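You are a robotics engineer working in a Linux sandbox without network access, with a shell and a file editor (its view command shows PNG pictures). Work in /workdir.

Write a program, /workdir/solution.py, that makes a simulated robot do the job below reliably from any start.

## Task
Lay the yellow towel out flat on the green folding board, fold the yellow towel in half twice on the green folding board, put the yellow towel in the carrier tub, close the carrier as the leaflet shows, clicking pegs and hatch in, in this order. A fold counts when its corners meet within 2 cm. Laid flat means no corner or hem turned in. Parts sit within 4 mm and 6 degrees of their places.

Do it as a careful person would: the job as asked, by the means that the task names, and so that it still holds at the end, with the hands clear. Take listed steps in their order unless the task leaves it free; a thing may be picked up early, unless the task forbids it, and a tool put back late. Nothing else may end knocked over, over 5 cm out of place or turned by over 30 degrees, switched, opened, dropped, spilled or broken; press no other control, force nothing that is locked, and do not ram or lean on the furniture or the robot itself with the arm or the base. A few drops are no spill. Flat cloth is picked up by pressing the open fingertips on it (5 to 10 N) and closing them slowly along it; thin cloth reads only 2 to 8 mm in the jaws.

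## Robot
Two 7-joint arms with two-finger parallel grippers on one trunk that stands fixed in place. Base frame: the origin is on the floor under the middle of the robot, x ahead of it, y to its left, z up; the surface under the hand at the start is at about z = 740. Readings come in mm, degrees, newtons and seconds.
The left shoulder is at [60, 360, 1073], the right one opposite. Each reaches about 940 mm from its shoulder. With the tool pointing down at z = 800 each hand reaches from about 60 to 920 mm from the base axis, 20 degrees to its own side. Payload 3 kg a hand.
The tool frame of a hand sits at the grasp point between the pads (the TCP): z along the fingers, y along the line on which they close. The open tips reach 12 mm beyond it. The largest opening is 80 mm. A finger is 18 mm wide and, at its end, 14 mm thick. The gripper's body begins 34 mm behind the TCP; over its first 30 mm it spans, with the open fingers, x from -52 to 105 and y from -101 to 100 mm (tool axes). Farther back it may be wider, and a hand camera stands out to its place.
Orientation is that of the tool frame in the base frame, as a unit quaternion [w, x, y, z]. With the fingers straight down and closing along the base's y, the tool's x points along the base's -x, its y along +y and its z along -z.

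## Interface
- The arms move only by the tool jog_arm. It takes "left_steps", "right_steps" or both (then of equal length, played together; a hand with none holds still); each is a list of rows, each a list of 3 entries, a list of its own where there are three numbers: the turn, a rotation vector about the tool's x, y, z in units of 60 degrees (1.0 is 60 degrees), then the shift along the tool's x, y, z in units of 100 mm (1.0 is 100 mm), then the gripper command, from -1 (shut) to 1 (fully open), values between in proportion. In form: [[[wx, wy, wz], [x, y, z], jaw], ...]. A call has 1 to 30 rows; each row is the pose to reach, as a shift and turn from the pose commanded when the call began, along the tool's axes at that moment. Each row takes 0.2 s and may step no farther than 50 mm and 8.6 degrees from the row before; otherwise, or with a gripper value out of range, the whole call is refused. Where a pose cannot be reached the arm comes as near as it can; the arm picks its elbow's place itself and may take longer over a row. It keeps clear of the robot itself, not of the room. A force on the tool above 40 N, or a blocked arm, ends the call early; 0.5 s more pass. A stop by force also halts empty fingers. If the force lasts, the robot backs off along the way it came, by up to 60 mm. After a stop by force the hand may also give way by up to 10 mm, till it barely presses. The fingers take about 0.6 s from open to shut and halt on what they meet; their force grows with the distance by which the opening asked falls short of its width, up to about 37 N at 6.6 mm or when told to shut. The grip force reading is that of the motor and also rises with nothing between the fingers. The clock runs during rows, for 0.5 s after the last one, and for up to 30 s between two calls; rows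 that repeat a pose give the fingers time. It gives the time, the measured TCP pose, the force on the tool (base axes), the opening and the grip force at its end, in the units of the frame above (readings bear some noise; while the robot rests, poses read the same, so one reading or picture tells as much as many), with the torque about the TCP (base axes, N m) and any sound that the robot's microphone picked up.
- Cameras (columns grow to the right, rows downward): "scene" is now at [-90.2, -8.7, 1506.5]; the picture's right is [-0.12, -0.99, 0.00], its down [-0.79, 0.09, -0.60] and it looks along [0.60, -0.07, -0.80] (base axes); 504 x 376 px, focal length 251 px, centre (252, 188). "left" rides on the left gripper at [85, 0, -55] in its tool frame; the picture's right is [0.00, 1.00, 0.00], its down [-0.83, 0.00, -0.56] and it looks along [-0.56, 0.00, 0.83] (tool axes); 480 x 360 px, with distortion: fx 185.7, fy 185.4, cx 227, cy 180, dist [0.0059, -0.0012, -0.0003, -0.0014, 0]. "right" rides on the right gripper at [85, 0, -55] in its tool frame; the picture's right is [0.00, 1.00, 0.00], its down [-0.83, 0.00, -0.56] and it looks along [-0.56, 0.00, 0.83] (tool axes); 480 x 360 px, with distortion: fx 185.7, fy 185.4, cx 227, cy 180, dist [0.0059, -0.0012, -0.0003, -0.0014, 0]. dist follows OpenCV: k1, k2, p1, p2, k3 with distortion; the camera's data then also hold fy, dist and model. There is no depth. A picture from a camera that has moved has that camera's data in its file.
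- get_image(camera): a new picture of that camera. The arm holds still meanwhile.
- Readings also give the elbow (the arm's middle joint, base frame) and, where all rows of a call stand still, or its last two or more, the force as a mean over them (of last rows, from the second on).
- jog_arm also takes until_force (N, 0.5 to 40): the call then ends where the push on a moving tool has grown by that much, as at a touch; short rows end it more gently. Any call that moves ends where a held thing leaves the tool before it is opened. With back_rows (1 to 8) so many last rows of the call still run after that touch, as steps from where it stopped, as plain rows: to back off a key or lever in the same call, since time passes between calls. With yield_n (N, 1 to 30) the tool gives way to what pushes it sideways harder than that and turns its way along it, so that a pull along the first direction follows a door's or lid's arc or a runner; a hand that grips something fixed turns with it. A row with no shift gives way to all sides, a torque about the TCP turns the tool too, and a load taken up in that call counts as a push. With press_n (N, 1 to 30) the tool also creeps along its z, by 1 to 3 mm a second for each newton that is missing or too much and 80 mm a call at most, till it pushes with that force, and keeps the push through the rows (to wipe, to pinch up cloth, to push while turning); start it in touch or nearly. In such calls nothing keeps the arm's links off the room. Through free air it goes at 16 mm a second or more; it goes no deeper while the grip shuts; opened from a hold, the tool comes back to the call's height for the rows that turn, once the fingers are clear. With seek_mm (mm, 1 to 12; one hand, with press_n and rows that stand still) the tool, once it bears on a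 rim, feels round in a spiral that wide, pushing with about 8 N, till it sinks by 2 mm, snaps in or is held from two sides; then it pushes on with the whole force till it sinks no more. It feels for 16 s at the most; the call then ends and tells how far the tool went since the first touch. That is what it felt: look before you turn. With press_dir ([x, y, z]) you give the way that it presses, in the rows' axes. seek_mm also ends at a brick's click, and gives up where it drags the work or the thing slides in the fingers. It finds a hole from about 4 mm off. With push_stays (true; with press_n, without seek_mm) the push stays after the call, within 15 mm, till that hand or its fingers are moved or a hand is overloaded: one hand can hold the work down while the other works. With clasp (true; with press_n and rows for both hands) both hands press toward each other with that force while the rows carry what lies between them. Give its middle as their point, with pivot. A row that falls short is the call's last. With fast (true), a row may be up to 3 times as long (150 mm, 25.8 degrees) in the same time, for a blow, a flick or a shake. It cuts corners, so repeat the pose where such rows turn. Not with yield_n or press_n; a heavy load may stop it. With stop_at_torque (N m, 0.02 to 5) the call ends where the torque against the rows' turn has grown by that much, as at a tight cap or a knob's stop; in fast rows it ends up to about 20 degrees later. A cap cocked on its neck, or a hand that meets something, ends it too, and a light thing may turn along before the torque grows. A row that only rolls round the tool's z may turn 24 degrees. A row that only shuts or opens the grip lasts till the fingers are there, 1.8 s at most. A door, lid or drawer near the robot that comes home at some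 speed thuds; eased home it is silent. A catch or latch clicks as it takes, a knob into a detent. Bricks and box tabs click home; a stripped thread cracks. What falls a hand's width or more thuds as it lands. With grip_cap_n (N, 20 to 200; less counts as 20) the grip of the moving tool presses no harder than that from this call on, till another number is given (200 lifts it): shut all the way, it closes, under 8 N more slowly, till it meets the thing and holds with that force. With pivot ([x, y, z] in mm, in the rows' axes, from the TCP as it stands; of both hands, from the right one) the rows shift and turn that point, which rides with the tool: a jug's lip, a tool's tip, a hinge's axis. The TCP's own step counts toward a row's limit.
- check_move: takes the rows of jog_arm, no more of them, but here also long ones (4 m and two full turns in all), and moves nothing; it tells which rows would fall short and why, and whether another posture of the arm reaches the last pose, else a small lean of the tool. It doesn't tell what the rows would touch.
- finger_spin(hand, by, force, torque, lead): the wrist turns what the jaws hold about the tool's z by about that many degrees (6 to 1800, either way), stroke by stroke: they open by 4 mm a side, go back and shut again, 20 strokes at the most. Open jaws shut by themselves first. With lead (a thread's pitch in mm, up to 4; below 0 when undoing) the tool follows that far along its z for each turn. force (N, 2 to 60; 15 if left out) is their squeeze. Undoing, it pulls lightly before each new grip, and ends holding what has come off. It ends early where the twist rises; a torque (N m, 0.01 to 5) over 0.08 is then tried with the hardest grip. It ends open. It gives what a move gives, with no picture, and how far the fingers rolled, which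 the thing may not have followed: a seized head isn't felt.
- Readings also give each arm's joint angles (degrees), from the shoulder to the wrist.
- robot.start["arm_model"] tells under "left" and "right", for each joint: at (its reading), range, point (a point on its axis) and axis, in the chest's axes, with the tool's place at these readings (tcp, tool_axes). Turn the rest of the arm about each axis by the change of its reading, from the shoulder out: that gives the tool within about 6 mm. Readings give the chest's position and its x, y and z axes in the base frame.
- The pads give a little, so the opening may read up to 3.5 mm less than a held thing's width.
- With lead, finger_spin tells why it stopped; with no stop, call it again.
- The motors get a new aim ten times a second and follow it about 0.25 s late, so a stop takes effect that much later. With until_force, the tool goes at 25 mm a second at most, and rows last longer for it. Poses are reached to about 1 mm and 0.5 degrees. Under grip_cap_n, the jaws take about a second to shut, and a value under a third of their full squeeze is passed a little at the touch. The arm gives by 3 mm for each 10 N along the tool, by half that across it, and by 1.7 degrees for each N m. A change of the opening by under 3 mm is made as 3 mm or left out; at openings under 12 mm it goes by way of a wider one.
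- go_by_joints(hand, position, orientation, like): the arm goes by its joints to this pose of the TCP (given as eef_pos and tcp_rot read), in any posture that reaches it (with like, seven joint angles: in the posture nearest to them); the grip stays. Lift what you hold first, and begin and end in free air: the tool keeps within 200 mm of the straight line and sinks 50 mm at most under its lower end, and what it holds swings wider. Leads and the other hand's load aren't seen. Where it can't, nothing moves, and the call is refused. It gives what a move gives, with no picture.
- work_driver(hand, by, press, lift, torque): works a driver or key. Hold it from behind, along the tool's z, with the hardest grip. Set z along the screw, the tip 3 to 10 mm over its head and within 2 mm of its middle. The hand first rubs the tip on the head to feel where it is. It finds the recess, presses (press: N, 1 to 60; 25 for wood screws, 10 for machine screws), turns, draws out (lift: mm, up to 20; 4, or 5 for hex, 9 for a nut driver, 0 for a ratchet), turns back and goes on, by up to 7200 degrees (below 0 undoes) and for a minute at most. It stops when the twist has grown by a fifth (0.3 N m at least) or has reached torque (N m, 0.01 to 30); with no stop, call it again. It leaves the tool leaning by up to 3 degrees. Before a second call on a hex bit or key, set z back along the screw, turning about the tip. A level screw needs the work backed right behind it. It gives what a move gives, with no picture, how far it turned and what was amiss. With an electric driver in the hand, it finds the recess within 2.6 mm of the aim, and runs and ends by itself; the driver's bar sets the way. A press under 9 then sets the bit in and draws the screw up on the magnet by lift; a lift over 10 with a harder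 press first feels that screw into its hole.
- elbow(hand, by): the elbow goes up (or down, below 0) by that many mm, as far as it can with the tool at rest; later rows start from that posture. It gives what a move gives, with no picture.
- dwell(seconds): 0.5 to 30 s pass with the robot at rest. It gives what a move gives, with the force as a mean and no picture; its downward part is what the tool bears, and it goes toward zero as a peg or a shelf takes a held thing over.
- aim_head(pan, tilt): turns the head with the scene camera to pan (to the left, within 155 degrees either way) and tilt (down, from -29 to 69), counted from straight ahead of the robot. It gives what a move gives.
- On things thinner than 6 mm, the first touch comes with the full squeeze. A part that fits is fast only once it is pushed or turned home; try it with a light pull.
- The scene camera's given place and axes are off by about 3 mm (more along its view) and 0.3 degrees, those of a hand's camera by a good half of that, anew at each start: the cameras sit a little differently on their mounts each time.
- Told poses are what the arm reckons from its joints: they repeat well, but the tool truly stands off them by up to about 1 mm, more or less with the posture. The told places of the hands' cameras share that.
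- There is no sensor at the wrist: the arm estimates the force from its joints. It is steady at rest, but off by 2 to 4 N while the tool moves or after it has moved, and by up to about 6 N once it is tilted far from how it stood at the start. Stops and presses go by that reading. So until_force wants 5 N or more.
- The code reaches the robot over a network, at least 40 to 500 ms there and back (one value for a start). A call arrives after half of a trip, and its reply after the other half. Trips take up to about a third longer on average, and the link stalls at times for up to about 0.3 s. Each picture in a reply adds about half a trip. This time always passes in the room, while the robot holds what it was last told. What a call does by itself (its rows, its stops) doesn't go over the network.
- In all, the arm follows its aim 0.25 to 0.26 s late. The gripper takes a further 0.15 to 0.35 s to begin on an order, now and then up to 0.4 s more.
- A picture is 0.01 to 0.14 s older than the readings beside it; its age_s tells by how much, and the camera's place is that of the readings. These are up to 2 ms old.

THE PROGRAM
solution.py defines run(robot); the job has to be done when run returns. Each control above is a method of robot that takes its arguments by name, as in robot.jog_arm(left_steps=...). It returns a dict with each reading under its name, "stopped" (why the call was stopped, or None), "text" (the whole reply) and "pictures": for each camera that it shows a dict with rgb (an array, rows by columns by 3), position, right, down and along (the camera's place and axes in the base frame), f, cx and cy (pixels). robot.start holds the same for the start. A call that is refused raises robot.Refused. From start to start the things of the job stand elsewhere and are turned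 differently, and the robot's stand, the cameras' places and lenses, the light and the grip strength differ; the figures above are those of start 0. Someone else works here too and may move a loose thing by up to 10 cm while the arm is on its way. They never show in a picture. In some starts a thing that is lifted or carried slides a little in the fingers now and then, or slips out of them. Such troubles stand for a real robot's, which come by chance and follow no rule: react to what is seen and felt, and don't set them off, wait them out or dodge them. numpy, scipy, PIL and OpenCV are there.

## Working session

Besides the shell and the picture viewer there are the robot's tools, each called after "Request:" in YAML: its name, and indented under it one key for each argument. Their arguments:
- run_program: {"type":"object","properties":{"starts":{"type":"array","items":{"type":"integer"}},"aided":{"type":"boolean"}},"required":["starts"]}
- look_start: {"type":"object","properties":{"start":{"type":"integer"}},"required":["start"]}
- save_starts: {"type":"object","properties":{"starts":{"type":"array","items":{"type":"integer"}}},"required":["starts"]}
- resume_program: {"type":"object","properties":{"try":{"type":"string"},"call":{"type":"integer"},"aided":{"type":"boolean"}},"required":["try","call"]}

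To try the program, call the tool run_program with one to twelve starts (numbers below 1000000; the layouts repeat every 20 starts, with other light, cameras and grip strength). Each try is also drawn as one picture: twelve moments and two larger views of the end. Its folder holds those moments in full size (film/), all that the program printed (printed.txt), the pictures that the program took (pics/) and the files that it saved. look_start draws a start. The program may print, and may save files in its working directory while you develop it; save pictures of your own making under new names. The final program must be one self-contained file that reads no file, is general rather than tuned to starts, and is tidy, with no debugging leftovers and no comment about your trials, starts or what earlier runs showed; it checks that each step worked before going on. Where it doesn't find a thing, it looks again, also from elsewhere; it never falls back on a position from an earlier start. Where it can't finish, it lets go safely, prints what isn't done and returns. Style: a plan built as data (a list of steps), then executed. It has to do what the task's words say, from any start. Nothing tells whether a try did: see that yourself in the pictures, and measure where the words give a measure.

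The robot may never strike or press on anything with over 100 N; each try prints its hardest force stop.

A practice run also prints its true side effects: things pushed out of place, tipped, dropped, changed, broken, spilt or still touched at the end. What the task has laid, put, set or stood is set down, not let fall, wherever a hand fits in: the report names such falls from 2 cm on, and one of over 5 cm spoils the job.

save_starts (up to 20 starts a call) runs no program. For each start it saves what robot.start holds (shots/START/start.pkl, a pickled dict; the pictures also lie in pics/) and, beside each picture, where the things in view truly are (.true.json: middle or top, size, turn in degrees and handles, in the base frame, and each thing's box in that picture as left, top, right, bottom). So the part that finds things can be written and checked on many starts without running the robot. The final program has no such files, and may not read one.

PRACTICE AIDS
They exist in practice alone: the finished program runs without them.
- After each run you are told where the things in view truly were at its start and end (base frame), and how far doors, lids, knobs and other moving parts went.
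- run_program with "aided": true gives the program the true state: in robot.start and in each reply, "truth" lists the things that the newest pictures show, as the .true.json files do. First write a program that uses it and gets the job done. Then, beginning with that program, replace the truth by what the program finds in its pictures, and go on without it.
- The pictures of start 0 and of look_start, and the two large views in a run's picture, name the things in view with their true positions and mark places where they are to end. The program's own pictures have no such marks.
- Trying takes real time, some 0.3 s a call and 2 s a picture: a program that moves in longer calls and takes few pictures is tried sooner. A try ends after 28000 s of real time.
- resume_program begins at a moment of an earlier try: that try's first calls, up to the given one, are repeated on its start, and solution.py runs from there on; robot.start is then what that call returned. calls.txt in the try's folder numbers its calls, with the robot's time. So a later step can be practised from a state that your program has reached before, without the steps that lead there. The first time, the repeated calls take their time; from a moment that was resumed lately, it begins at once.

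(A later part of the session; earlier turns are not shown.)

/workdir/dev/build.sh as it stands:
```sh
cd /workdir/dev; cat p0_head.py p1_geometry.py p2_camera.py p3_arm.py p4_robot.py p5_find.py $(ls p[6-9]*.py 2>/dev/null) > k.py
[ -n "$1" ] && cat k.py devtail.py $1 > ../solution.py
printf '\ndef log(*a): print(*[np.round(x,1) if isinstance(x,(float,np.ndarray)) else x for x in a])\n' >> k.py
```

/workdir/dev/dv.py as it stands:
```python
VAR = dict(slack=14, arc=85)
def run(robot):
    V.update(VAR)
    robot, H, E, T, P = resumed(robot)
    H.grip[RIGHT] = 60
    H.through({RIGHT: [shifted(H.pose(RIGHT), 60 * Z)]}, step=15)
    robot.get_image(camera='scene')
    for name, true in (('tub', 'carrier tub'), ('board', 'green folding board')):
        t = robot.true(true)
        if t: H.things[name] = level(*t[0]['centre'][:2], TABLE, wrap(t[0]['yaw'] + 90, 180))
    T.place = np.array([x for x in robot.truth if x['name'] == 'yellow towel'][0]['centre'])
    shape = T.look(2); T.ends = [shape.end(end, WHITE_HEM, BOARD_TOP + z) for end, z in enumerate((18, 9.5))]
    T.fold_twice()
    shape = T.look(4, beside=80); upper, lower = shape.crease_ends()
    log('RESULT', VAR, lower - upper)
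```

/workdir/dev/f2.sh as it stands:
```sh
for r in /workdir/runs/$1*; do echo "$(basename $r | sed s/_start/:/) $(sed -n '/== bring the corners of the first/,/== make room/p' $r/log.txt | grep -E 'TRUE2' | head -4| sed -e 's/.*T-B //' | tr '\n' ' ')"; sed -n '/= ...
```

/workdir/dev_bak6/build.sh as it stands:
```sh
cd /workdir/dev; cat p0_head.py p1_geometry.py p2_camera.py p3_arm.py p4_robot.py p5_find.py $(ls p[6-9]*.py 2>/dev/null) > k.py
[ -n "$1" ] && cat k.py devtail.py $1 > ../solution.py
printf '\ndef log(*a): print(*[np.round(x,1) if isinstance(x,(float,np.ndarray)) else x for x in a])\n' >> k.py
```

```bash
cd /workdir/dev; sh f2.sh 060; cat p5_find.py | sed -n 1,280p
```

```text
060:100 [[-5,4],[1,5]] [[9,12],[5,11]] 
   TL [6,8,6] TR [2,11,12] BR [-3,1,18] GAP 11.4	top 5.8 9.2 miss [3.4,2.8,0.] cr [1.6,11.8,0.]
   tub TL [12,-1,5] TR [8,2,10] BR [-3,3,21] GAP 15.5 left 13.3 
060:101 [[-6,6],[-7,11]] [[2,7],[-2,13]] 
   TL [1,8,9] TR [-3,1,12] BR [-1,-6,18] GAP 14.1	top 6.2 12.9 miss [-0.9,-1.8,0.] cr [4.1,23.2,0.]
   TL [1,12,8] TR [-3,5,12] BR [0,1,19] GAP 12.0	top 6.1 9.5 miss [-2.1,-9.8,0.] cr [3.9,17.1,0.]
   TL [0,12,8] TR [-3,5,13] BR [-6,-8,18] GAP 20.9	top 5.9 17.5 miss [3.3,-0.6,0.] cr [4.7,18.8,0.]
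   TL [0,13,8] TR [-3,6,12] BR [-5,-1,18] GAP 14.9	top 6.9 14.0 miss [1.5,-6.7,0.] cr [3.5,16.2,0.]
   tub TL [15,-1,6] TR [4,1,11] BR [2,-5,21] GAP 15.0 left 12.6 
060:103 [[-6,7],[-4,8]] [[5,13],[1,13]] 
   TL [1,10,7] TR [3,11,12] BR [1,1,18] GAP 11.4	top 7.2 10.0 miss [-0.4,7.1,0.] cr [4.4,18.6,0.]
   TL [1,10,7] TR [3,11,12] BR [2,6,19] GAP 11.4	top 7.1 4.9 miss [-1.2,3.2,0.] cr [3.6,13.2,0.]
   tub TL [15,-5,6] TR [15,-1,12] BR [8,0,18] GAP 15.8 left 12.4 
060:105 [[-12,3],[-5,6]] [[1,9],[-1,12]] 
   TL [-2,5,6] TR [7,17,11] BR [5,4,20] GAP 18.4	top 6.6 12.9 miss [-6.1,-2.7,0.] cr [3.,13.7,0.]
   tub TL [5,6,4] TR [20,-3,12] BR [13,-17,21] GAP 24.4 left 11.8 
060:106 [[-7,7],[-3,9]] [[4,9],[1,10]] 
   TL [1,7,7] TR [3,6,13] BR [1,-2,18] GAP 9.0	top 6.9 10.3 miss [0.3,1.2,0.] cr [4.5,23.8,0.]
   TL [0,9,7] TR [3,8,13] BR [1,4,19] GAP 9.0	top 7.2 5.6 miss [-0.6,-3.7,0.] cr [4.5,16.9,0.]
   tub TL [16,0,4] TR [18,-5,10] BR [20,-13,17] GAP 23.9 left 11.9 
060:107 [[-10,7],[-7,11]] [[-2,8],[-2,12]] 
   TL [-4,8,7] TR [-4,13,13] BR [-4,3,19] GAP 13.6	top 7.3 9.7 miss [-0.7,-0.,0.] cr [1.5,12.,0.]
   tub TL [10,1,5] TR [14,3,11] BR [4,-3,18] GAP 14.3 left 12.8 
060:109 [[-7,6],[-8,7]] [[4,12],[-2,13]] 
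   TL [1,9,6] TR [2,15,12] BR [3,5,18] GAP 15.1	top 6.1 9.3 miss [2.,-1.2,0.] cr [1.3,13.2,0.]
   tub TL [11,-2,4] TR [14,4,9] BR [8,-4,17] GAP 14.6 right 12.2 
060:111 [[-12,5],[-4,9]] [[-3,8],[0,12]] 
   TL [-3,8,8] TR [-2,1,13] BR [-4,-5,18] GAP 13.0	top 7.2 14.2 miss [-0.3,7.2,0.] cr [6.1,24.4,0.]
   TL [-2,11,8] TR [-2,3,13] BR [-1,3,19] GAP 11.2	top 7.5 6.5 miss [-2.3,-1.3,0.] cr [5.1,18.5,0.]
   TL [-1,15,7] TR [-2,7,13] BR [-1,7,18] GAP 15.0	top 6.8 5.5 miss [-1.9,-6.,0.] cr [3.6,16.7,0.]
   tub TL [19,0,5] TR [7,5,10] BR [14,-1,16] GAP 19.0 left 14.0 
060:115 [[-10,1],[-1,8]] [[4,8],[4,13]] 
   TL [1,5,7] TR [4,4,13] BR [-2,-5,18] GAP 10.8	top 6.0 8.8 miss [4.3,3.2,0.] cr [6.1,22.2,0.]
   TL [1,9,7] TR [3,8,13] BR [-1,3,19] GAP 9.1	top 7.0 5.7 miss [2.7,-3.6,0.] cr [3.9,17.8,0.]
   tub TL [11,0,4] TR [10,1,10] BR [12,-3,16] GAP 12.4 right 12.2 
060:122 [[-5,8],[-9,10]] [[5,11],[-5,14]] 
   TL [0,7,6] TR [2,6,13] BR [3,-3,18] GAP 10.4	top 6.1 10.7 miss [-3.3,2.8,0.] cr [-1.6,25.,0.]
   TL [-2,8,6] TR [1,9,13] BR [3,5,19] GAP 9.1	top 6.9 5.1 miss [-4.4,-4.4,0.] cr [-0.3,18.8,0.]
   tub TL [8,1,5] TR [10,-1,11] BR [7,-13,18] GAP 14.8 left 11.0 
060:94 [[-12,7],[-4,9]] [[0,10],[0,11]] 
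   TL [-1,10,5] TR [-2,14,12] BR [-7,4,18] GAP 14.1	top 8.3 10.4 miss [3.4,-1.,0.] cr [1.6,11.6,0.]
   tub TL [11,4,4] TR [16,6,9] BR [7,2,16] GAP 17.1 left 13.3 
060:97 [[-8,5],[-1,8]] [[6,10],[3,12]] 
   TL [4,9,5] TR [3,14,11] BR [-4,4,18] GAP 14.3	top 7.3 9.5 miss [4.1,-2.9,0.] cr [1.7,11.,0.]
   tub TL [10,-2,3] TR [14,4,8] BR [5,1,15] GAP 14.6 left 13.3 
# ---------------------------------------------------------------- finding the rigid things

def upright(pose, z, yaw=None):
    return level(pose[0, 3], pose[1, 3], z, heading(pose[:, 0]) if yaw is None else yaw)


def best_fit(fits, least):
    """The pose that fits best, if it fits well enough."""
    pose, score = max(fits, key=lambda fit: fit[1], default=(None, 0))
    LASTSCORE[0] = score
    return pose if score >= least else None
LASTSCORE=[0]


def fit_closely(picture, layer, edges, guess, reaches, wall=0.0):
    """Fit on the guess's level; a hand camera then gets to set the height too, as its own is a little off."""
    pose, agree = fit_edges(picture, layer, edges, guess, reaches, wall=wall)
    if picture.hand is not None and agree > 0.2:
        closer, better = fit_edges(picture, layer, edges, pose, reaches[-1:] * 2, (0, 1, 2, 5), wall)
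        if abs(closer[2, 3] - pose[2, 3]) < 10:
            return closer, better
    return pose, agree


def find_board(picture, known=()):
    green = picture.colour('green').clip(0.2, 0.8)
    mask = cv2.dilate(((green > 0.5) | (picture.colour('yellow') > 0.6)).astype(np.uint8), np.ones((3, 3))) > 0
    guesses = [*known, *(upright(patch, TABLE, wrap(heading(patch[:, 0]) + 90, 180))
                         for patch in picture.patches(mask, BOARD_TOP, (380, 600), (270, 450)))]
    edges = rectangle(150, 205, 16, 10, corner=10)
    return best_fit([fit_closely(picture, green, edges, guess, reaches, 16)
                     for guess in guesses for reaches in ((40, 14, 6), (14, 6))], 0.5)


def find_tub(picture, known=()):
    patches = picture.patches(picture.colour('blue') > 0.5, TABLE + 40, (200, 450), (160, 330))
    guesses = [*known, *(upright(patch, TABLE) for patch in patches)]
    edges = rectangle(128, 98, 62, 6, corner=8)
    edges = edges[np.abs(edges[:, 1]) > 24]
    return best_fit([fit_closely(picture, picture.mix(-1, 0, 1), edges, guess, reaches, 62)
                     for guess in guesses for reaches in ((40, 14, 5), (14, 5))], 0.5)


def find_cover(picture, known=()):
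    """From the blue handle, then the two round holes, then the slots; those suffice once the holes are filled."""
    holes = np.vstack([circle(85, 13.25, PLATE, 18, -1), circle(-80, 24, PLATE, 30, -1)])
    slots = np.vstack([rectangle(28, 2, PLATE, 14, (x, side * y), outward=-1)
                       for x in (-75, 0, 75) for side in (-1, 1) for y in (48, 60, 72)])
    handle = rectangle(7, 35, 110, 4, corner=2)
    guesses, fits = list(known), []
    for z in {TABLE, known[0][2, 3]} if known else COVER_LEVELS:
        for patch in picture.patches(picture.colour('blue') > 0.5, z + 100, (55, 130), (8, 70)):
            guess = upright(patch, z, heading(patch[:, 0]) + 90)
            guesses.append(fit_edges(picture, picture.mix(-1, 0, 1), handle, guess, (10, 5), wall=9)[0])
    for guess in guesses:
        for end in (guess, guess @ level(0, 0, 0, 180)):
            pose, agree = fit_edges(picture, picture.light, holes, end, (14, 6))
            if picture.hand is not None and agree > 0.3:
                pose, agree = fit_closely(picture, picture.light, np.vstack([holes, slots]), pose, (3.5, 2.5))
            fits.append((pose, agree))
        if known and picture.hand is not None and span(guess[:3, 3], known[0][:3, 3]) < 20:
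            same_end = guess @ level(0, 0, 0, 180 * (guess[:, 0] @ known[0][:, 0] < 0))
            fits.append(fit_closely(picture, picture.light, np.vstack([holes, slots]), same_end, (5, 3.5, 2.5)))
    doubts = [pose[:, 0] @ known[0][:, 0] < 0 if known else pose[2, 3] > TABLE + 8 for pose, _ in fits]
    return best_fit([(pose, agree - 0.15 * doubt) for (pose, agree), doubt in zip(fits, doubts)], 0.6)


def find_leaflet(picture, known=()):
    """The sheet's frame, from the tub drawn for its first step and then from its outline."""
    width, height = SHEET
    edges = rectangle(height / 2, width / 2, 0, 12, middle=(height / 2, 0), corner=10)
    drawn = np.array([height / 2 + 45, 145, 0])
    lean = turn(Y, SHEET_LEAN - 90)
    patches = picture.patches(picture.colour('blue') > 0.6, TABLE + (lean @ drawn)[2], (55, 130), (40, 100))
    guesses = [*known, *(frame(patch[:3, 3] - lean @ drawn, lean) for patch in patches)]
    return best_fit([fit_edges(picture, picture.light, edges, guess, (25, 12, 8)) for guess in guesses], 0.5)


def find_block(picture, kind, known=()):
    _, (half_x, half_y, top) = SHAPES[kind][0]
    wood = picture.colour('wood')
    wood = np.where(wood < 1.9, wood, 0).clip(0, 0.8)
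    if kind == 'bottle-block':
        wood = np.maximum(wood, picture.colour('lime').clip(0, 0.8))
    solid = cv2.morphologyEx((wood > 0.5).astype(np.uint8), cv2.MORPH_OPEN, np.ones((3, 3))) > 0
    patches = picture.patches(solid, TABLE + top / 2, (2 * half_x - 15, 2 * half_x + 22), (2 * half_y - 10, 105))
    edges = rectangle(half_x, half_y, top, 6, corner=3)
    fits = [fit_edges(picture, wood, edges, guess, (12, 6), wall=top)
            for guess in [*known, *(upright(patch, TABLE) for patch in patches)]]
    return best_fit([(pose, agree * np.isfinite(picture.sample(wood, carry(pose, edges[None, :, :3]))).mean())
                     for pose, agree in fits], 0.6)


def part_masks(picture, kind):
    """Where a small part of that kind surely is, and from 0 to 1 how much of each pixel shows one."""
    if kind == 'peg':
        red = picture.colour('red') * (picture.chroma @ [1, 0.85] > 0)
        return (red > 0.42) & (picture.mix(1, -1, 0) > 32), np.clip((red - 0.1) / 0.75, 0, 1)
    green = np.clip((picture.colour('lime') - 0.2) / 0.55, 0, 1)
    if kind == 'hatch':
        return green > 0.6, green
    tint = cv2.GaussianBlur(picture.chroma, (0, 0), 0.6)
    pale = tint[..., 1] - tint[..., 0]
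    pale -= np.median(pale[np.abs(pale) < 0.1])
    pale *= (pale < 0.55) & (tint[..., 1] > -0.04)
    both = np.maximum(np.clip((pale - 0.04) / 0.08, 0, 1), green).astype(np.float32)
    return pale > 0.1, cv2.morphologyEx(both, cv2.MORPH_CLOSE, np.ones((3, 3)))


def lying(x, y, z, yaw):
    """A turned body with its tip toward yaw and its x up."""
    return frame([x, y, z], turn(Z, yaw) @ turn(Y, -90))


def wrong_end(picture, pose):
    """From 0 to 1, how far a lying bottle lacks green at its cap, unless its body hides that, or has it at its base."""
    ends = [lattice([0, 6, 12], [-6, 0, 6], along) for along in ([-35, -38, -41], [22, 25, 28])]
    cap, base = np.clip(np.nan_to_num(picture.sample(picture.colour('lime'), carry(pose, ends))).mean(1) / 0.4, 0, 1)
    from_base = unit(picture.position - pose[:3, 3]) @ pose[:3, 2]
    return max((1 - cap) * np.clip((0.6 - from_base) / 0.3, 0, 1), base - cap)


def fit_part(picture, mask, kind, guess, turns=(0,)):
    """Fit a lying or standing part on the level of the guess."""
    x, y, z = guess[:3, 3]
    if abs(guess[2, 2]) > 0.7:
        profile = PROFILES[kind][-2:] if kind == 'bottle' else PROFILES[kind]
        return fit_shape(picture, mask, profile, lambda at: frame([*at, z], guess[:3, :3]), [(x, y)], (4, 4))
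    guesses = [(x, y, heading(-guess[:, 2]) + by) for by in turns]
    profile = PROFILES[kind][2:] if kind == 'bottle' else PROFILES[kind]
    pose, overlap = fit_shape(picture, mask, profile, lambda at: lying(at[0], at[1], z, at[2]), guesses, (4, 4, 15))
    return pose, overlap - (0.2 * wrong_end(picture, pose) if kind == 'bottle' else 0)


def stances(kind, floor):
    """The ways in which a part can rest on a thing, as poses above its top."""
    if kind == 'hatch':
        return [frame([0, 0, 19.5])]
    if floor == kind + '-block':
        return [frame([0, 0, 8.5 if kind == 'peg' else 42])]
    return [lying(0, 0, RADII[kind], 0)] + [frame([0, 0, 8.5], turn(X, 180))] * (kind == 'peg')


class Eyes:
    """The cameras, and the places of the things as they show them."""

    def __init__(self, robot, hands):
        self.robot, self.hands, self.things = robot, hands, hands.things
        self.white = {}
        self.mounts = {hand: [] for hand in HANDS}

    def take(self, camera):
        raw = self.robot.get_image(camera=camera)['pictures'][camera]
        held = (self.hands.pose(camera), self.hands.opening(camera)) if camera in HANDS else ()
        picture = Picture(raw, self.white.get(camera), *held)
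        self.white[camera] = picture.white
        if held:
            mount = picture.place_by_pads() if picture.opening > OPEN - 1 else None
            if mount is not None:
                self.mounts[camera].append(mount)
            picture.mask_hand()
            if self.mounts[camera]:
                picture.position += picture.hand[:3, :3] @ (np.median(self.mounts[camera], 0) - CAMERA_AT)
        return picture

    def overviews(self, head):
        """Pictures of the whole table: from the head, then from the hands at more and more places."""
        if head:
            for hand in HANDS:
                self.hands.park(hand)
            yield self.take('scene')
        for x, y, yaw in ((480, 230, 0), (620, 400, -30), (620, 60, 0), (420, 450, 0)):
            for hand in self.hands.free():
                rotation = tool(yaw * SIDE[hand], 20 - CAMERA_LEAN)
                self.hands.travel(hand, frame([x, y * SIDE[hand], 1120] - rotation @ CAMERA_AT, rotation), opening=OPEN)
                yield self.take(hand)

    def tops(self):
        """The heights of the level tops on which something may rest."""
        return {'table': TABLE, **{name: pose[2, 3] + SHAPES[name][0][1][2] for name, pose in self.things.items()
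                                   if name in ('board', 'cover', *BLOCKS)}}

    def floor(self, point):
        """The name of the highest top at a place."""
        over = [(z, name) for name, z in self.tops().items() if name == 'table'
                or (np.abs(carry(np.linalg.inv(self.things[name]), point)[:2]) < SHAPES[name][0][1][:2]).all()]
        return max(over)[1]

    def in_sight(self, picture, point, without):
        sight = point + np.outer(np.arange(15, 300, 8), unit(picture.position - point))
        return clearance(np.hstack([sight, np.zeros((len(sight), 1))])[None], self.hands.obstacles(without))[0] > -4

    def find_part(self, picture, name, known):
        kind = kind_of(name)
        core, mask = part_masks(picture, kind)
        fits = [fit_part(picture, mask, kind, pose) for pose in known]
        sizes = {'peg': ((9, 55), (6, 42)), 'hatch': ((45, 90), (35, 75)), 'bottle': ((32, 135), (25, 70))}[kind]
        for floor, z in self.tops().items():
            for stance in stances(kind, floor):
                for patch in picture.patches(core, z + stance[2, 3], *sizes):
                    if self.floor(patch[:3, 3]) == floor and self.in_sight(picture, patch[:3, 3], [name]):
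                        for end in (0, 180)[:1 + (abs(stance[2, 2]) < 0.7)]:
                            guess = patch @ frame([0, 0, 0], turn(Z, end) @ stance[:3, :3])
                            fits.append(fit_part(picture, mask, kind, guess, range(-75, 90, 25)))
        others = [pose for other, pose in self.things.items() if other != name and kind_of(other) == kind]
        fits = [(pose, overlap - 0.1 * (pose[2, 2] < -0.7) - 0.1 * any(span(pose[:3, 3], old[:3, 3]) > 40 for old in known))
                for pose, overlap in fits if all(span(pose[:3, 3], other[:3, 3]) > 18 for other in others)]
        return best_fit(fits, 0.45 if picture.hand is None else 0.55)

    def find(self, picture, name):
        """Note a thing's place if the picture shows it."""
        known = [self.things[name]] if name in self.things else []
        seen = picture.seen
        if name != 'leaflet' and 'leaflet' in self.things:
            sheet = lattice(np.linspace(22, 300, 20), np.linspace(-205, 205, 30), [0])
            picture.seen = seen & ~picture.cover_up(carry(self.things['leaflet'], sheet), 0)
        if kind_of(name) in PROFILES:
            pose = self.find_part(picture, name, known)
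        elif name == 'cover':
            pose = find_cover(picture, known)
        elif name in BLOCKS:
            pose = find_block(picture, name, known)
        else:
            pose = {'board': find_board, 'tub': find_tub, 'leaflet': find_leaflet}[name](picture, known)
        picture.seen = seen
        if pose is not None and name in LARGE:
            rest = min(COVER_LEVELS if name == 'cover' else [TABLE], key=lambda z: abs(z - pose[2, 3]))
            pose = upright(pose, rest) if abs(rest - pose[2, 3]) < 4 or name != 'cover' else pose
        if pose is not None:
            self.things[name] = pose
            if name == 'cover' and pose[2, 3] == TABLE + SEAT:
                self.things['tub'] = upright(pose, TABLE, wrap(heading(pose[:, 0]), 180))
        return pose is not None

    def survey(self, names, head=True, least=1, beside=()):
        """Look over the table, in at least so many pictures, till these things have been seen; gives those missing.

        The things beside them are noted where they happen to be in view.
        """
        missing = set(names)
        for count, picture in enumerate(self.overviews(head), 1):
            for name in (*beside, *names):
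                again = name in beside or count <= least and name not in ('board', 'tub')
                if (again or name in missing) and self.find(picture, name):
                    missing.discard(name)
            if not missing and count >= least:
                break
        return missing

    def take_stock(self):
        """The small parts that are not seen now are searched for again when their turn comes."""
        missing = self.survey(['leaflet', *LARGE, *BLOCKS, *list(HOMES)[1:]], least=3) & set(LARGE)
        if missing:
            raise Trouble(f"not to be seen: {', '.join(sorted(missing))}")

    def shift_of(self, name):
        """How a large thing has been moved since it was looked at, as far as the head can tell."""
        before = self.things[name]
        if not self.find(self.take('scene'), name) or span(self.things[name][:3, 3], before[:3, 3]) < 32:
            self.things[name] = before
        return self.things[name] @ np.linalg.inv(before)

    def look(self, name, hands=None):
        """Look at a thing from close by, searching for it first if it is not where it was."""
        distance, height = {'board': (330, 16), 'tub': (230, 62), 'cover': (230, PLATE)}.get(name, (180, 0))
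        for attempt in range(4):
            if name in self.things:
                before = self.things[name][:3, 3]
                hand, pose, angles = self.hands.viewpoint(before + height * Z, distance, hands or self.hands.free(),
                                                          slant=0 if height else 17, without=[name])
                self.hands.travel(hand, pose, angles, opening=OPEN)
                if self.find(self.take(hand), name):
                    if span(self.things[name][:3, 3], before) < 45:
                        return self.things[name]
                    continue
            if self.survey([name], head=attempt == 0, beside=BLOCKS * (name not in LARGE)):
                break
        raise Trouble(f'the {name} cannot be made out')
```

```bash
cd /workdir/runs; for r in 060*; do echo "$r $(grep STOW $r/log.txt | sed 's/.*\] //')"; sed -n '/== put the towel/,$p' $r/log.txt | grep -E 'TRUE|SNAP|picture' | grep -A1 -E 'SNAP|picture' | grep -v '^--' | tr '\n' ' ' | sed -e 's/#/\n   #/g' | grep TRUE; done | cut -c1-170
```

```text
060_start100 left 13.3
   #145 picture left    TRUE4 BL [420,173,759] TL [6,8,6] TR [2,11,12] BR [-3,1,18] GAP 11.4 
   #152 picture left SNAP shut    TRUE4 BL [433,162,767] TL [5,13,13] TR [0,12,17] BR [2,2,21] GAP 13.9 
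   #158 picture left SNAP laid    TRUE4 BL [511,371,768] TL [12,-13,12] TR [12,-8,17] BR [2,-10,20] GAP 17.7 
   #162 picture left SNAP free    TRUE4 BL [510,388,747] TL [12,-1,5] TR [8,2,10] BR [-3,3,21] GAP 15.5 
   #168 picture left    TRUE4 BL [510,388,747] TL [12,-1,5] TR [8,2,10] BR [-3,3,21] GAP 15.5 
060_start101 left 12.6
   #180 picture left    TRUE4 BL [479,150,759] TL [0,13,8] TR [-3,6,12] BR [-5,-1,18] GAP 14.9 
   #187 picture left SNAP shut    TRUE4 BL [490,142,760] TL [-2,12,22] TR [-1,5,25] BR [14,4,46] GAP 17.9 
   #193 picture left SNAP laid    TRUE4 BL [606,326,764] TL [12,-7,23] TR [1,-9,27] BR [4,-29,41] GAP 29.3 
   #197 picture left SNAP free    TRUE4 BL [608,341,747] TL [15,-1,6] TR [4,1,11] BR [2,-5,21] GAP 15.0 
   #202 picture left    TRUE4 BL [608,341,747] TL [15,-1,6] TR [4,1,11] BR [2,-5,21] GAP 15.0 
060_start103 left 12.4
   #152 picture left    TRUE4 BL [451,99,759] TL [1,10,7] TR [3,11,12] BR [2,6,19] GAP 11.4 
   #159 picture left SNAP shut    TRUE4 BL [462,85,766] TL [7,12,22] TR [5,12,29] BR [30,6,49] GAP 30.6 
   #165 picture left SNAP laid    TRUE4 BL [553,274,758] TL [18,-22,20] TR [13,-24,40] BR [7,-44,50] GAP 44.6 
   #169 picture left SNAP free    TRUE4 BL [558,282,747] TL [15,-5,6] TR [15,-1,12] BR [8,0,18] GAP 15.8 
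   #174 picture left    TRUE4 BL [558,282,747] TL [15,-5,6] TR [15,-1,12] BR [8,0,18] GAP 15.8 
060_start105 left 11.8
   #168 picture left    TRUE4 BL [535,300,759] TL [-2,5,6] TR [7,17,11] BR [5,4,20] GAP 18.4 
   #175 picture left SNAP shut    TRUE4 BL [563,291,765] TL [-3,4,9] TR [-9,15,23] BR [3,7,40] GAP 17.5 
   #181 picture left SNAP laid    TRUE4 BL [657,466,764] TL [4,1,11] TR [8,4,26] BR [3,-14,39] GAP 18.7 
   #185 picture left SNAP free    TRUE4 BL [650,493,747] TL [5,6,4] TR [20,-3,12] BR [13,-17,21] GAP 24.4 
   #190 picture left    TRUE4 BL [650,493,747] TL [5,6,4] TR [20,-3,12] BR [13,-17,21] GAP 24.4 
060_start106 left 11.9
   #152 picture left    TRUE4 BL [483,96,759] TL [0,9,7] TR [3,8,13] BR [1,4,19] GAP 9.0 
   #159 picture left SNAP shut    TRUE4 BL [494,83,767] TL [7,11,24] TR [13,10,28] BR [33,0,48] GAP 33.0 
   #165 picture left SNAP laid    TRUE4 BL [602,277,763] TL [11,-32,28] TR [8,-28,36] BR [5,-42,45] GAP 42.3 
   #169 picture left SNAP free    TRUE4 BL [597,281,747] TL [16,0,4] TR [18,-5,10] BR [20,-13,17] GAP 23.9 
   #174 picture left    TRUE4 BL [597,281,747] TL [16,0,4] TR [18,-5,10] BR [20,-13,17] GAP 23.9 
060_start107 left 12.8
   #168 picture left    TRUE4 BL [467,291,759] TL [-4,8,7] TR [-4,13,13] BR [-4,3,19] GAP 13.6 
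   #177 picture left SNAP shut    TRUE4 BL [476,282,765] TL [2,11,15] TR [0,14,22] BR [10,7,40] GAP 14.0 
   #183 picture left SNAP laid    TRUE4 BL [612,470,768] TL [8,-4,13] TR [13,-6,19] BR [-1,-18,38] GAP 18.4 
   #187 picture left SNAP free    TRUE4 BL [608,493,747] TL [10,1,5] TR [14,3,11] BR [4,-3,18] GAP 14.3 
   #193 picture left    TRUE4 BL [608,493,747] TL [10,1,5] TR [14,3,11] BR [4,-3,18] GAP 14.3 
060_start109 right 12.2
   #144 picture left    TRUE4 BL [436,147,759] TL [1,9,6] TR [2,15,12] BR [3,5,18] GAP 15.1 
   #154 picture right SNAP shut    TRUE4 BL [446,138,765] TL [3,10,21] TR [2,12,29] BR [18,8,43] GAP 19.7 
   #160 picture right SNAP laid    TRUE4 BL [498,327,765] TL [15,-18,19] TR [18,-16,31] BR [14,-30,38] GAP 33.1 
   #164 picture right SNAP free    TRUE4 BL [507,341,747] TL [11,-2,4] TR [14,4,9] BR [8,-4,17] GAP 14.6 
   #171 picture left    TRUE4 BL [507,341,747] TL [11,-2,4] TR [14,4,9] BR [8,-4,17] GAP 14.6 
060_start111 left 14.0
   #199 picture left    TRUE4 BL [455,199,759] TL [-1,15,7] TR [-2,7,13] BR [-1,7,18] GAP 15.0 
   #206 picture left SNAP shut    TRUE4 BL [471,189,760] TL [-6,15,19] TR [-5,9,23] BR [13,12,48] GAP 19.2 
   #212 picture left SNAP laid    TRUE4 BL [560,369,762] TL [14,-8,26] TR [6,-6,29] BR [8,-33,45] GAP 34.0 
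   #216 picture left SNAP free    TRUE4 BL [558,388,747] TL [19,0,5] TR [7,5,10] BR [14,-1,16] GAP 19.0 
   #221 picture left    TRUE4 BL [558,388,747] TL [19,0,5] TR [7,5,10] BR [14,-1,16] GAP 19.0 
060_start115 right 12.2
   #146 picture left    TRUE4 BL [440,98,759] TL [1,9,7] TR [3,8,13] BR [-1,3,19] GAP 9.1 
   #156 picture right SNAP shut    TRUE4 BL [456,88,767] TL [3,13,16] TR [5,11,21] BR [6,7,26] GAP 13.3 
   #162 picture right SNAP laid    TRUE4 BL [507,273,766] TL [13,-21,21] TR [11,-18,27] BR [6,-21,34] GAP 24.7 
   #166 picture right SNAP free    TRUE4 BL [510,291,747] TL [11,0,4] TR [10,1,10] BR [12,-3,16] GAP 12.4 
   #173 picture left    TRUE4 BL [510,291,747] TL [11,0,4] TR [10,1,10] BR [12,-3,16] GAP 12.4 
060_start122 left 11.0
   #183 picture left    TRUE4 BL [527,291,759] TL [-2,8,6] TR [1,9,13] BR [3,5,19] GAP 9.1 
   #190 picture left SNAP shut    TRUE4 BL [540,280,771] TL [1,8,14] TR [1,11,20] BR [27,3,44] GAP 27.2 
   #196 picture left SNAP laid    TRUE4 BL [656,474,769] TL [11,-9,18] TR [9,-9,23] BR [2,-45,37] GAP 45.0 
   #200 picture left SNAP free    TRUE4 BL [660,494,747] TL [8,1,5] TR [10,-1,11] BR [7,-13,18] GAP 14.8 
   #205 picture left    TRUE4 BL [660,494,747] TL [8,1,5] TR [10,-1,11] BR [7,-13,18] GAP 14.8 
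060_start94 left 13.3
   #153 picture left    TRUE4 BL [485,298,759] TL [-1,10,5] TR [-2,14,12] BR [-7,4,18] GAP 14.1 
   #162 picture left SNAP shut    TRUE4 BL [498,290,763] TL [-1,11,13] TR [-1,13,19] BR [-1,3,23] GAP 13.0 
   #168 picture left SNAP laid    TRUE4 BL [610,470,770] TL [10,-5,12] TR [13,-6,18] BR [4,-10,36] GAP 14.3 
   #172 picture left SNAP free    TRUE4 BL [610,491,747] TL [11,4,4] TR [16,6,9] BR [7,2,16] GAP 17.1 
   #178 picture left    TRUE4 BL [610,491,747] TL [11,4,4] TR [16,6,9] BR [7,2,16] GAP 17.1 
060_start97 left 13.3
   #173 picture left    TRUE4 BL [423,202,759] TL [4,9,5] TR [3,14,11] BR [-4,4,18] GAP 14.3 
   #182 picture left SNAP shut    TRUE4 BL [437,192,766] TL [3,13,14] TR [1,16,20] BR [-1,4,23] GAP 16.0 
   #188 picture left SNAP laid    TRUE4 BL [512,371,769] TL [10,-8,13] TR [14,-9,19] BR [4,-10,23] GAP 16.6 
   #192 picture left SNAP free    TRUE4 BL [512,392,747] TL [10,-2,3] TR [14,4,8] BR [5,1,15] GAP 14.6 
   #198 picture left    TRUE4 BL [512,392,747] TL [10,-2,3] TR [14,4,8] BR [5,1,15] GAP 14.6 
```

```bash
cd /workdir/dev; cat d12.py; cat var.sh; cat old_stow.txt | head -60
```

```text
def run(robot):
    V.update(VAR)
    robot, H, E, T, P = resumed(robot)
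    H.grip[RIGHT] = 60
    H.through({RIGHT: [shifted(H.pose(RIGHT), 60 * Z)]}, step=15)
    robot.get_image(camera='scene')
    for name, true in (('tub', 'carrier tub'), ('board', 'green folding board')):
        t = robot.true(true)
        if t: H.things[name] = level(*t[0]['centre'][:2], TABLE, wrap(t[0]['yaw'] + 90, 180))
    T.place = np.array([x for x in robot.truth if x['name'] == 'yellow towel'][0]['centre'])
    shape = T.look(2); T.ends = [shape.end(end, WHITE_HEM, BOARD_TOP + z) for end, z in enumerate((18, 9.5))]
    T.fold_twice()
    shape = T.look(4, beside=80); upper, lower = shape.crease_ends()
    log('RESULT', VAR, lower - upper)
# var.sh dX.py 'dict(...)'
cd /workdir/dev; (echo "VAR = $2"; cat $1) > dv.py; sh build.sh dv.py
    def stow(self, shape, inset=60):
        """Take all four layers at the open edge, and draw the hanging towel out on the floor of the tub."""
        tub, inward = self.things['tub'], -shape.normals[0]
        along = unit(shape.corners[1] - shape.corners[0])
        edge = shape.corners[0] + inset * along
        quarter = turn(Z, heading(tub[:, 0]) + 90 - heading(inward))
        top = carry(tub, [inset - shape.lengths()[0] / 2, 55, 106])
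        hand, rotation = self.take_edge(HANDS, edge, inward, 4, 62, 20, lambda rotation: [
            frame(top + 80 * Z, quarter @ rotation), frame(carry(tub, [0, 0, 60]), quarter @ rotation)])
        start = self.hands.pose(hand)[:3, 3]
        self.hands.move(hand, *(frame(start + way * inward + rise * Z, rotation)
                                for way, rise in ((10, 30), (50, 90), (70, 150))), step=15)
        self.check_hold([hand], 10)
        self.hands.move(hand, frame(at_height(top, start[2] + 150), quarter @ rotation), step=25)
        self.hands.move(hand, frame(top, quarter @ rotation), step=15)
        self.sweep({hand: (lay(top, -78 * tub[:3, 1], 62, 10), quarter @ rotation)})
        self.check_hold([hand], 10)
        self.let_go([hand], (25, 35, 45, 50, 50), -15 * tub[:3, 1])
        self.place = tub[:3, 3]

    def stow_by_fold(self, shape, share=0.5):
        """Take all four layers at the last fold, and draw the hanging towel out on the floor of the tub."""
        tub, inward = self.things['tub'], shape.left
        edge = shape.along(1, share)
        quarter = turn(Z, heading(tub[:, 0]) + 180 - heading(inward))
        aside = (0.5 - share) * 128
        top, end = carry(tub, [[-100, -aside, 190], [55, -aside, 42]])
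        hand, rotation = self.take_edge(HANDS, edge, inward, 4, 62, 20, lambda rotation: [
            frame(top + 50 * Z, quarter @ rotation), frame(end + 25 * Z, quarter @ rotation)])
        start = self.hands.pose(hand)[:3, 3]
        self.hands.move(hand, *(frame(start + way * inward + rise * Z, rotation)
                                for way, rise in ((10, 35), (45, 100), (90, 165), (100, 215))), step=15)
        self.check_hold([hand], 10)
        self.hands.move(hand, frame(at_height(top, start[2] + 215), quarter @ rotation), step=20, hold=3)
        self.hands.move(hand, frame(top, quarter @ rotation), step=12)
        self.eyes.take(OTHER[hand])
        touched = top + 45 * tub[:3, 0] - 36 * Z
        self.sweep({hand: ([*np.linspace(top, touched, 6)[1:], *lay(touched, at_height(end - touched, 0), (touched - end)[2], 14)], quarter @ rotation)})
        self.check_hold([hand], 10)
        self.let_go([hand], (25, 35, 45, 50, 50), 10 * tub[:3, 0])
        self.place = tub[:3, 3]
    def stow(self, shape, slant=45, inset=0, wide=56, most=20, force=7):
        """Take all four layers at their corners, and draw the hanging towel out on the floor of the tub."""
        tub, along = self.things['tub'], unit(shape.corners[1] - shape.corners[0])
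        inward = turn(Z, -slant) @ np.cross(Z, along)
        edge = shape.corners[0] + inset * along + 4 * inward * (slant > 20)
        held = edge + (wide - 9) * inward - shape.centre
        quarter = turn(Z, heading(tub[:, 0]) + SPIN - heading(np.cross(Z, along)))
        way = -unit(quarter @ held)
        end = at_height(tub[:3, 3] + quarter @ (held - 7 * inward), TABLE + 36)
        hang = ((shape.corners - shape.centre - held) @ quarter.T @ way).max()
        top = at_height(end + (hang - 10) * way, TABLE + TIP + 12 + hang)
        hand, rotation = self.take_edge(HANDS, edge, inward, 4, wide, most, lambda rotation: [
            frame(top + 50 * Z, quarter @ rotation), frame(end + 50 * Z, quarter @ rotation)], force)
        start, rise = self.hands.pose(hand)[:3, 3], hang + 60
        log('STOW', held, hang, top, end, hand)
        self.hands.move(hand, *(frame(start + share * hang * quarter.T @ way + up * rise * Z, rotation)
                                for share, up in ((0.05, 0.15), (0.3, 0.45), (0.55, 0.75), (0.7, 1))), step=15)
        self.check_hold([hand], 6)
        self.eyes.take('scene'); self.eyes.robot.towel()
```

```bash
cd /workdir/runs; for r in 045* 049*; do echo "$r"; sed -n '/== click the hatch/,/== stand the bottle/p' $r/log.txt | grep -E 'TROUBLE|LACK|LINE|CORR|PROUD|PLAN' | sed -e 's/direct.*take z/tz/' | cut -c1-110 | tr '\n' ';' | cut -c1-900; echo; done
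```

```text
045_start101
PLAN hatch tz [3,0,-10] 0.1 put z [2,2,-10] 0.1 w 20.0 40.0;CORR hatch [-0.8,0.1,0.] 0.0 93.3;LINE hatch [0.4,-2.,0.] 0.2 71.2;LACK [0.1,0.3,1.5] [0.9,0.3,2.2] [-9.,23.,-1.];LACK [0.5,1.5,-1.1];

045_start103
PLAN hatch tz [2,2,-10] 0.1 put z [1,2,-10] 0.1 w 20.0 40.0;CORR hatch [0.2,0.2,0.] 0.0 93.2;LINE hatch [-1.3,2.3,0.] 0.1 64.2;LACK [0.4,0.2,2.9] [0.6,2.,1.3] [-22.,14.,5.];LACK [0.4,0.4,0.9];

045_start104
PLAN hatch tz [3,0,-10] 0.1 put z [2,2,-10] 0.1 w 20.0 40.0;CORR hatch [0.1,0.1,0.] 0.0 93.5;LINE hatch [1.1,2.7,0.] 0.5 71.4;LACK [0.2,0.3,4.1] [0.7,-0.4,-1.6] [10.,27.,-1.];LACK [0.,-5.2,1.2];LACK [0.2,-4.8,-0.1];

045_start105
PLAN hatch tz [2,1,-10] 0.1 put z [2,1,-10] 0.1 w 20.0 40.0;CORR hatch [-0.5,0.3,0.] 0.0 94.1;PLAN hatch tz [0,0,-10] 0.0 put z [0,0,-10] 0.0 w 20.0 40.0;CORR hatch [1.5,2.4,0.] 0.0 73.5;LINE hatch [1.2,-1.7,-0.] 0.2 96.7;LACK [0.2,-0.1,6.3] [-0.1,-0.6,0.6] [2.,-10.,6.];LACK [-5.9,0.8,1.2];LACK [-5.8,0.5,-0.5];

045_start106
PLAN hatch tz [3,0,-10] 0.1 put z [2,2,-10] 0.1 w 20.0 40.0;CORR hatch [-0.4,-0.1,0.] 0.0 92.7;LINE hatch [1.,-1.4,0.] 0.0 70.3;LACK [-0.3,0.6,2.1] [-1.,0.9,3.] [-15.,-22.,-26.];LACK [-0.4,1.3,0.3];

045_start110
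PLAN hatch tz [3,1,-10] 0.1 put z [1,2,-10] 0.1 w 20.0 40.0;CORR hatch [-0.5,0.3,0.] 0.0 94.2;LINE hatch [-0.4,1.4,0.] 0.1 64.0;LACK [0.1,-0.6,5.4] [-0.2,-0.3,2.6] [7.,-10.,23.];LACK [-1.1,-7.6,5.4];TROUBLE Trouble('the hatch does not go in') ;PLAN hatch tz [3,1,-10] 0.1 put z [1,2,-10] 0.1 w 20.0 40.0;CORR hatch [-0.1,-0.,0.] 0.0 94.3;LINE hatch [-0.6,1.5,0.] 0.1 63.2;LACK [0.1,0.1,1.7] [-0.7,-0.1,1.3] [13.,-10.,12.];LACK [0.3,0.6,-0.];

045_start82
PLAN hatch tz [2,1,-10] 0.1 put z [2,2,-10] 0.1 w 20.0 40.0;CORR hatch [-0.3,-0.7,0.] 0.0 94.0;PLAN hatch tz [0,0,-10] 0.0 put z [0,0,-10] 0.0 w 20.0 40.0;CORR hatch [1.5,3.7,0.] 0.0 73.5;LINE hatch [-0.1,0.2,0.] 0.0 99.2;LACK [1.1,0.2,7.1] [-1.,0.6,-1.4] [-8.,-14.,6.];LACK [-3.,1.3,2.4];LACK [-2.4,1.,0.5];

045_start88

045_start92
PLAN hatch tz [5,0,-9] 0.1 put z [3,4,-9] 0.3 w 20.0 40.0;CORR hatch [0.7,0.3,0.] 0.0 75.9;LINE hatch [1.7,0.2,0.] 0.0 97.1;LACK [-0.5,0.2,3.6] [-1.8,-2.5,1.6] [-4.,-1.,-15.];LACK [-1.6,-8.8,3.5];TROUBLE Trouble('the hatch does not go in') ;PLAN hatch tz [5,2,-9] 0.1 put z [3,4,-9] 0.2 w 20.0 40.0;CORR hatch [-0.,0.7,0.] 0.0 84.5;LINE hatch [0.,-0.9,0.] 0.0 97.0;LACK [0.2,0.4,1.5] [-0.9,0.3,0.6] [-34.,-7.,-26.];LACK [0.4,0.9,0.1];

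045_start94
PLAN hatch tz [5,0,-9] 0.1 put z [3,4,-9] 1.2 w 20.0 40.0;CORR hatch [-0.4,-0.1,0.] 0.0 92.9;LINE hatch [0.3,-0.8,0.] 0.1 71.0;LACK [-0.,0.2,2.1] [-1.4,2.3,-0.3] [-15.,-14.,-4.];LACK [0.3,0.8,0.5];

045_start97

045_start98
PLAN hatch tz [5,2,-9] 0.1 put z [2,5,-9] 0.1 w 20.0 40.0;CORR hatch [0.1,0.9,0.] 0.0 83.0;LINE hatch [0.8,-1.2,0.] 0.0 96.0;LACK [-0.2,0.,1.9] [0.5,-0.8,1.8] [-23.,-23.,14.];LACK [-0.2,0.1,0.4];

049_start100
PLAN hatch tz [3,0,-10] 0.1 put z [1,2,-10] 0.1 w 20.0 40.0;CORR hatch [1.1,-0.,0.] 0.0 94.8;LINE hatch [-0.4,0.5,0.] 0.2 92.2;LACK [0.2,0.3,6.8] [-1.4,-0.1,0.8] [-4.,-26.,2.];LACK [0.7,1.,6.3];LACK seek [0.9,-1.4,6.4];TROUBLE Trouble('the hatch does not go in') ;PLAN hatch tz [3,0,-10] 0.1 put z [1,2,-10] 0.1 w 20.0 40.0;CORR hatch [-0.8,0.1,0.] 0.0 93.8;LINE hatch [-0.4,0.2,0.] 0.3 64.0;LACK [0.3,-0.1,4.2] [-1.8,-0.8,-0.1] [-1.,-25.,2.];LACK [0.3,0.5,0.7];LACK [0.,0.3,-0.7];

049_start108
PLAN hatch tz [4,3,-9] 0.2 put z [2,5,-9] 0.3 w 20.0 40.0;CORR hatch [-0.2,0.2,0.] 0.0 93.3;LINE hatch [-1.3,2.2,0.] 0.1 60.2;LACK [0.8,-0.3,2.1] [-0.9,-1.1,2.1] [14.,-9.,1.];LACK [1.,0.2,1.7];LACK [0.7,0.2,0.8];

049_start109

049_start111
PLAN hatch tz [3,1,-10] 0.1 put z [1,2,-10] 0.1 w 20.0 40.0;CORR hatch [-0.2,0.5,0.] 0.0 94.2;LINE hatch [-1.5,0.3,0.] 0.0 65.4;LACK [0.5,0.4,6.3] [0.4,2.5,-0.1] [-29.,33.,28.];LACK [0.4,0.9,6.];LACK seek [-0.3,0.9,6.1];TROUBLE Trouble('the hatch does not go in') ;PLAN hatch tz [3,0,-10] 0.1 put z [1,2,-10] 0.1 w 20.0 40.0;CORR hatch [-0.2,0.4,0.] 0.0 94.1;LINE hatch [-1.5,0.1,0.] 0.1 66.7;LACK [0.3,-0.1,1.2] [0.9,-0.5,1.2] [-8.,21.,-2.];LACK [0.1,0.1,-0.1];

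049_start113
PLAN hatch tz [2,1,-10] 0.1 put z [1,2,-10] 0.1 w 20.0 40.0;CORR hatch [0.5,0.3,0.] 0.0 94.5;LINE hatch [2.,-0.1,0.] 0.0 92.9;LACK [-0.1,0.5,1.3] [0.9,1.2,1.9] [-1.,18.,16.];LACK [0.1,1.,-0.1];

049_start115
PLAN hatch tz [0,0,-10] 0.0 put z [0,0,-10] 0.1 w 20.0 40.0;CORR hatch [0.5,0.5,0.] 0.0 94.1;LINE hatch [0.9,1.5,0.] 0.2 87.7;LACK [0.1,-0.2,1.8] [-0.4,-0.5,2.2] [0.,-10.,9.];LACK [0.5,0.6,1.6];LACK [0.4,0.9,0.5];

049_start116
PLAN hatch tz [3,0,-10] 0.1 put z [1,2,-10] 0.1 w 20.0 40.0;CORR hatch [-0.9,0.2,0.] 0.0 93.6;LINE hatch [1.7,2.2,0.] 0.3 64.0;LACK [0.5,0.6,1.4] [1.9,-0.4,0.9] [-13.,-5.,18.];LACK [0.7,0.8,-0.6];

049_start117
PLAN hatch tz [2,1,-10] 0.1 put z [1,2,-10] 0.1 w 20.0 40.0;CORR hatch [0.5,0.5,0.] 0.0 91.2;LINE hatch [1.3,-0.6,-0.] 0.2 91.6;LACK [0.1,0.7,1.5] [0.2,1.7,3.3] [-19.,7.,-1.];LACK [-0.2,1.3,-0.5];

049_start118
PLAN hatch tz [5,2,-9] 0.1 put z [2,5,-9] 0.1 w 20.0 40.0;CORR hatch [0.7,0.,0.] 0.0 94.3;LINE hatch [1.4,-0.9,-0.] 0.1 95.2;LACK [-0.5,0.3,1.2] [-0.1,1.6,1.7] [-7.,13.,6.];LACK [-0.1,1.,-0.1];

049_start119
PLAN hatch tz [3,0,-10] 0.1 put z [2,2,-10] 0.1 w 20.0 40.0;CORR hatch [-0.5,0.4,0.] 0.0 93.8;LINE hatch [0.9,1.5,0.] 0.2 73.8;LACK [-0.2,-0.6,4.8] [-2.2,-1.6,-0.3] [26.,-9.,-3.];LACK [-0.3,-0.6,2.3];LACK [0.4,0.,-0.7];

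049_start122
PLAN hatch tz [2,1,-10] 0.1 put z [2,2,-10] 0.1 w 20.0 40.0;CORR hatch [-0.4,-1.,0.] 0.0 92.6;PLAN hatch tz [0,0,-10] 0.0 put z [0,0,-10] 0.0 w 20.0 40.0;CORR hatch [0.2,3.7,0.] 0.0 71.1;LINE hatch [0.3,1.,0.] 0.1 91.7;LACK [-0.8,0.8,5.2] [-3.3,2.3,0.2] [-14.,-47.,6.];LACK [-1.4,1.,0.];LACK [-1.4,1.,0.];

049_start127
PLAN hatch tz [4,-3,-9] 0.2 put z [2,-5,-9] 0.4 w 20.0 40.0;CORR hatch [1.3,0.1,0.] 0.0 92.1;LINE hatch [1.2,-0.6,0.] 0.0 85.6;LACK [-0.5,-0.6,5.1] [-0.3,-0.2,0.7] [18.,6.,-9.];LACK [0.2,-0.,2.1];LACK [0.1,0.1,0.5];
```

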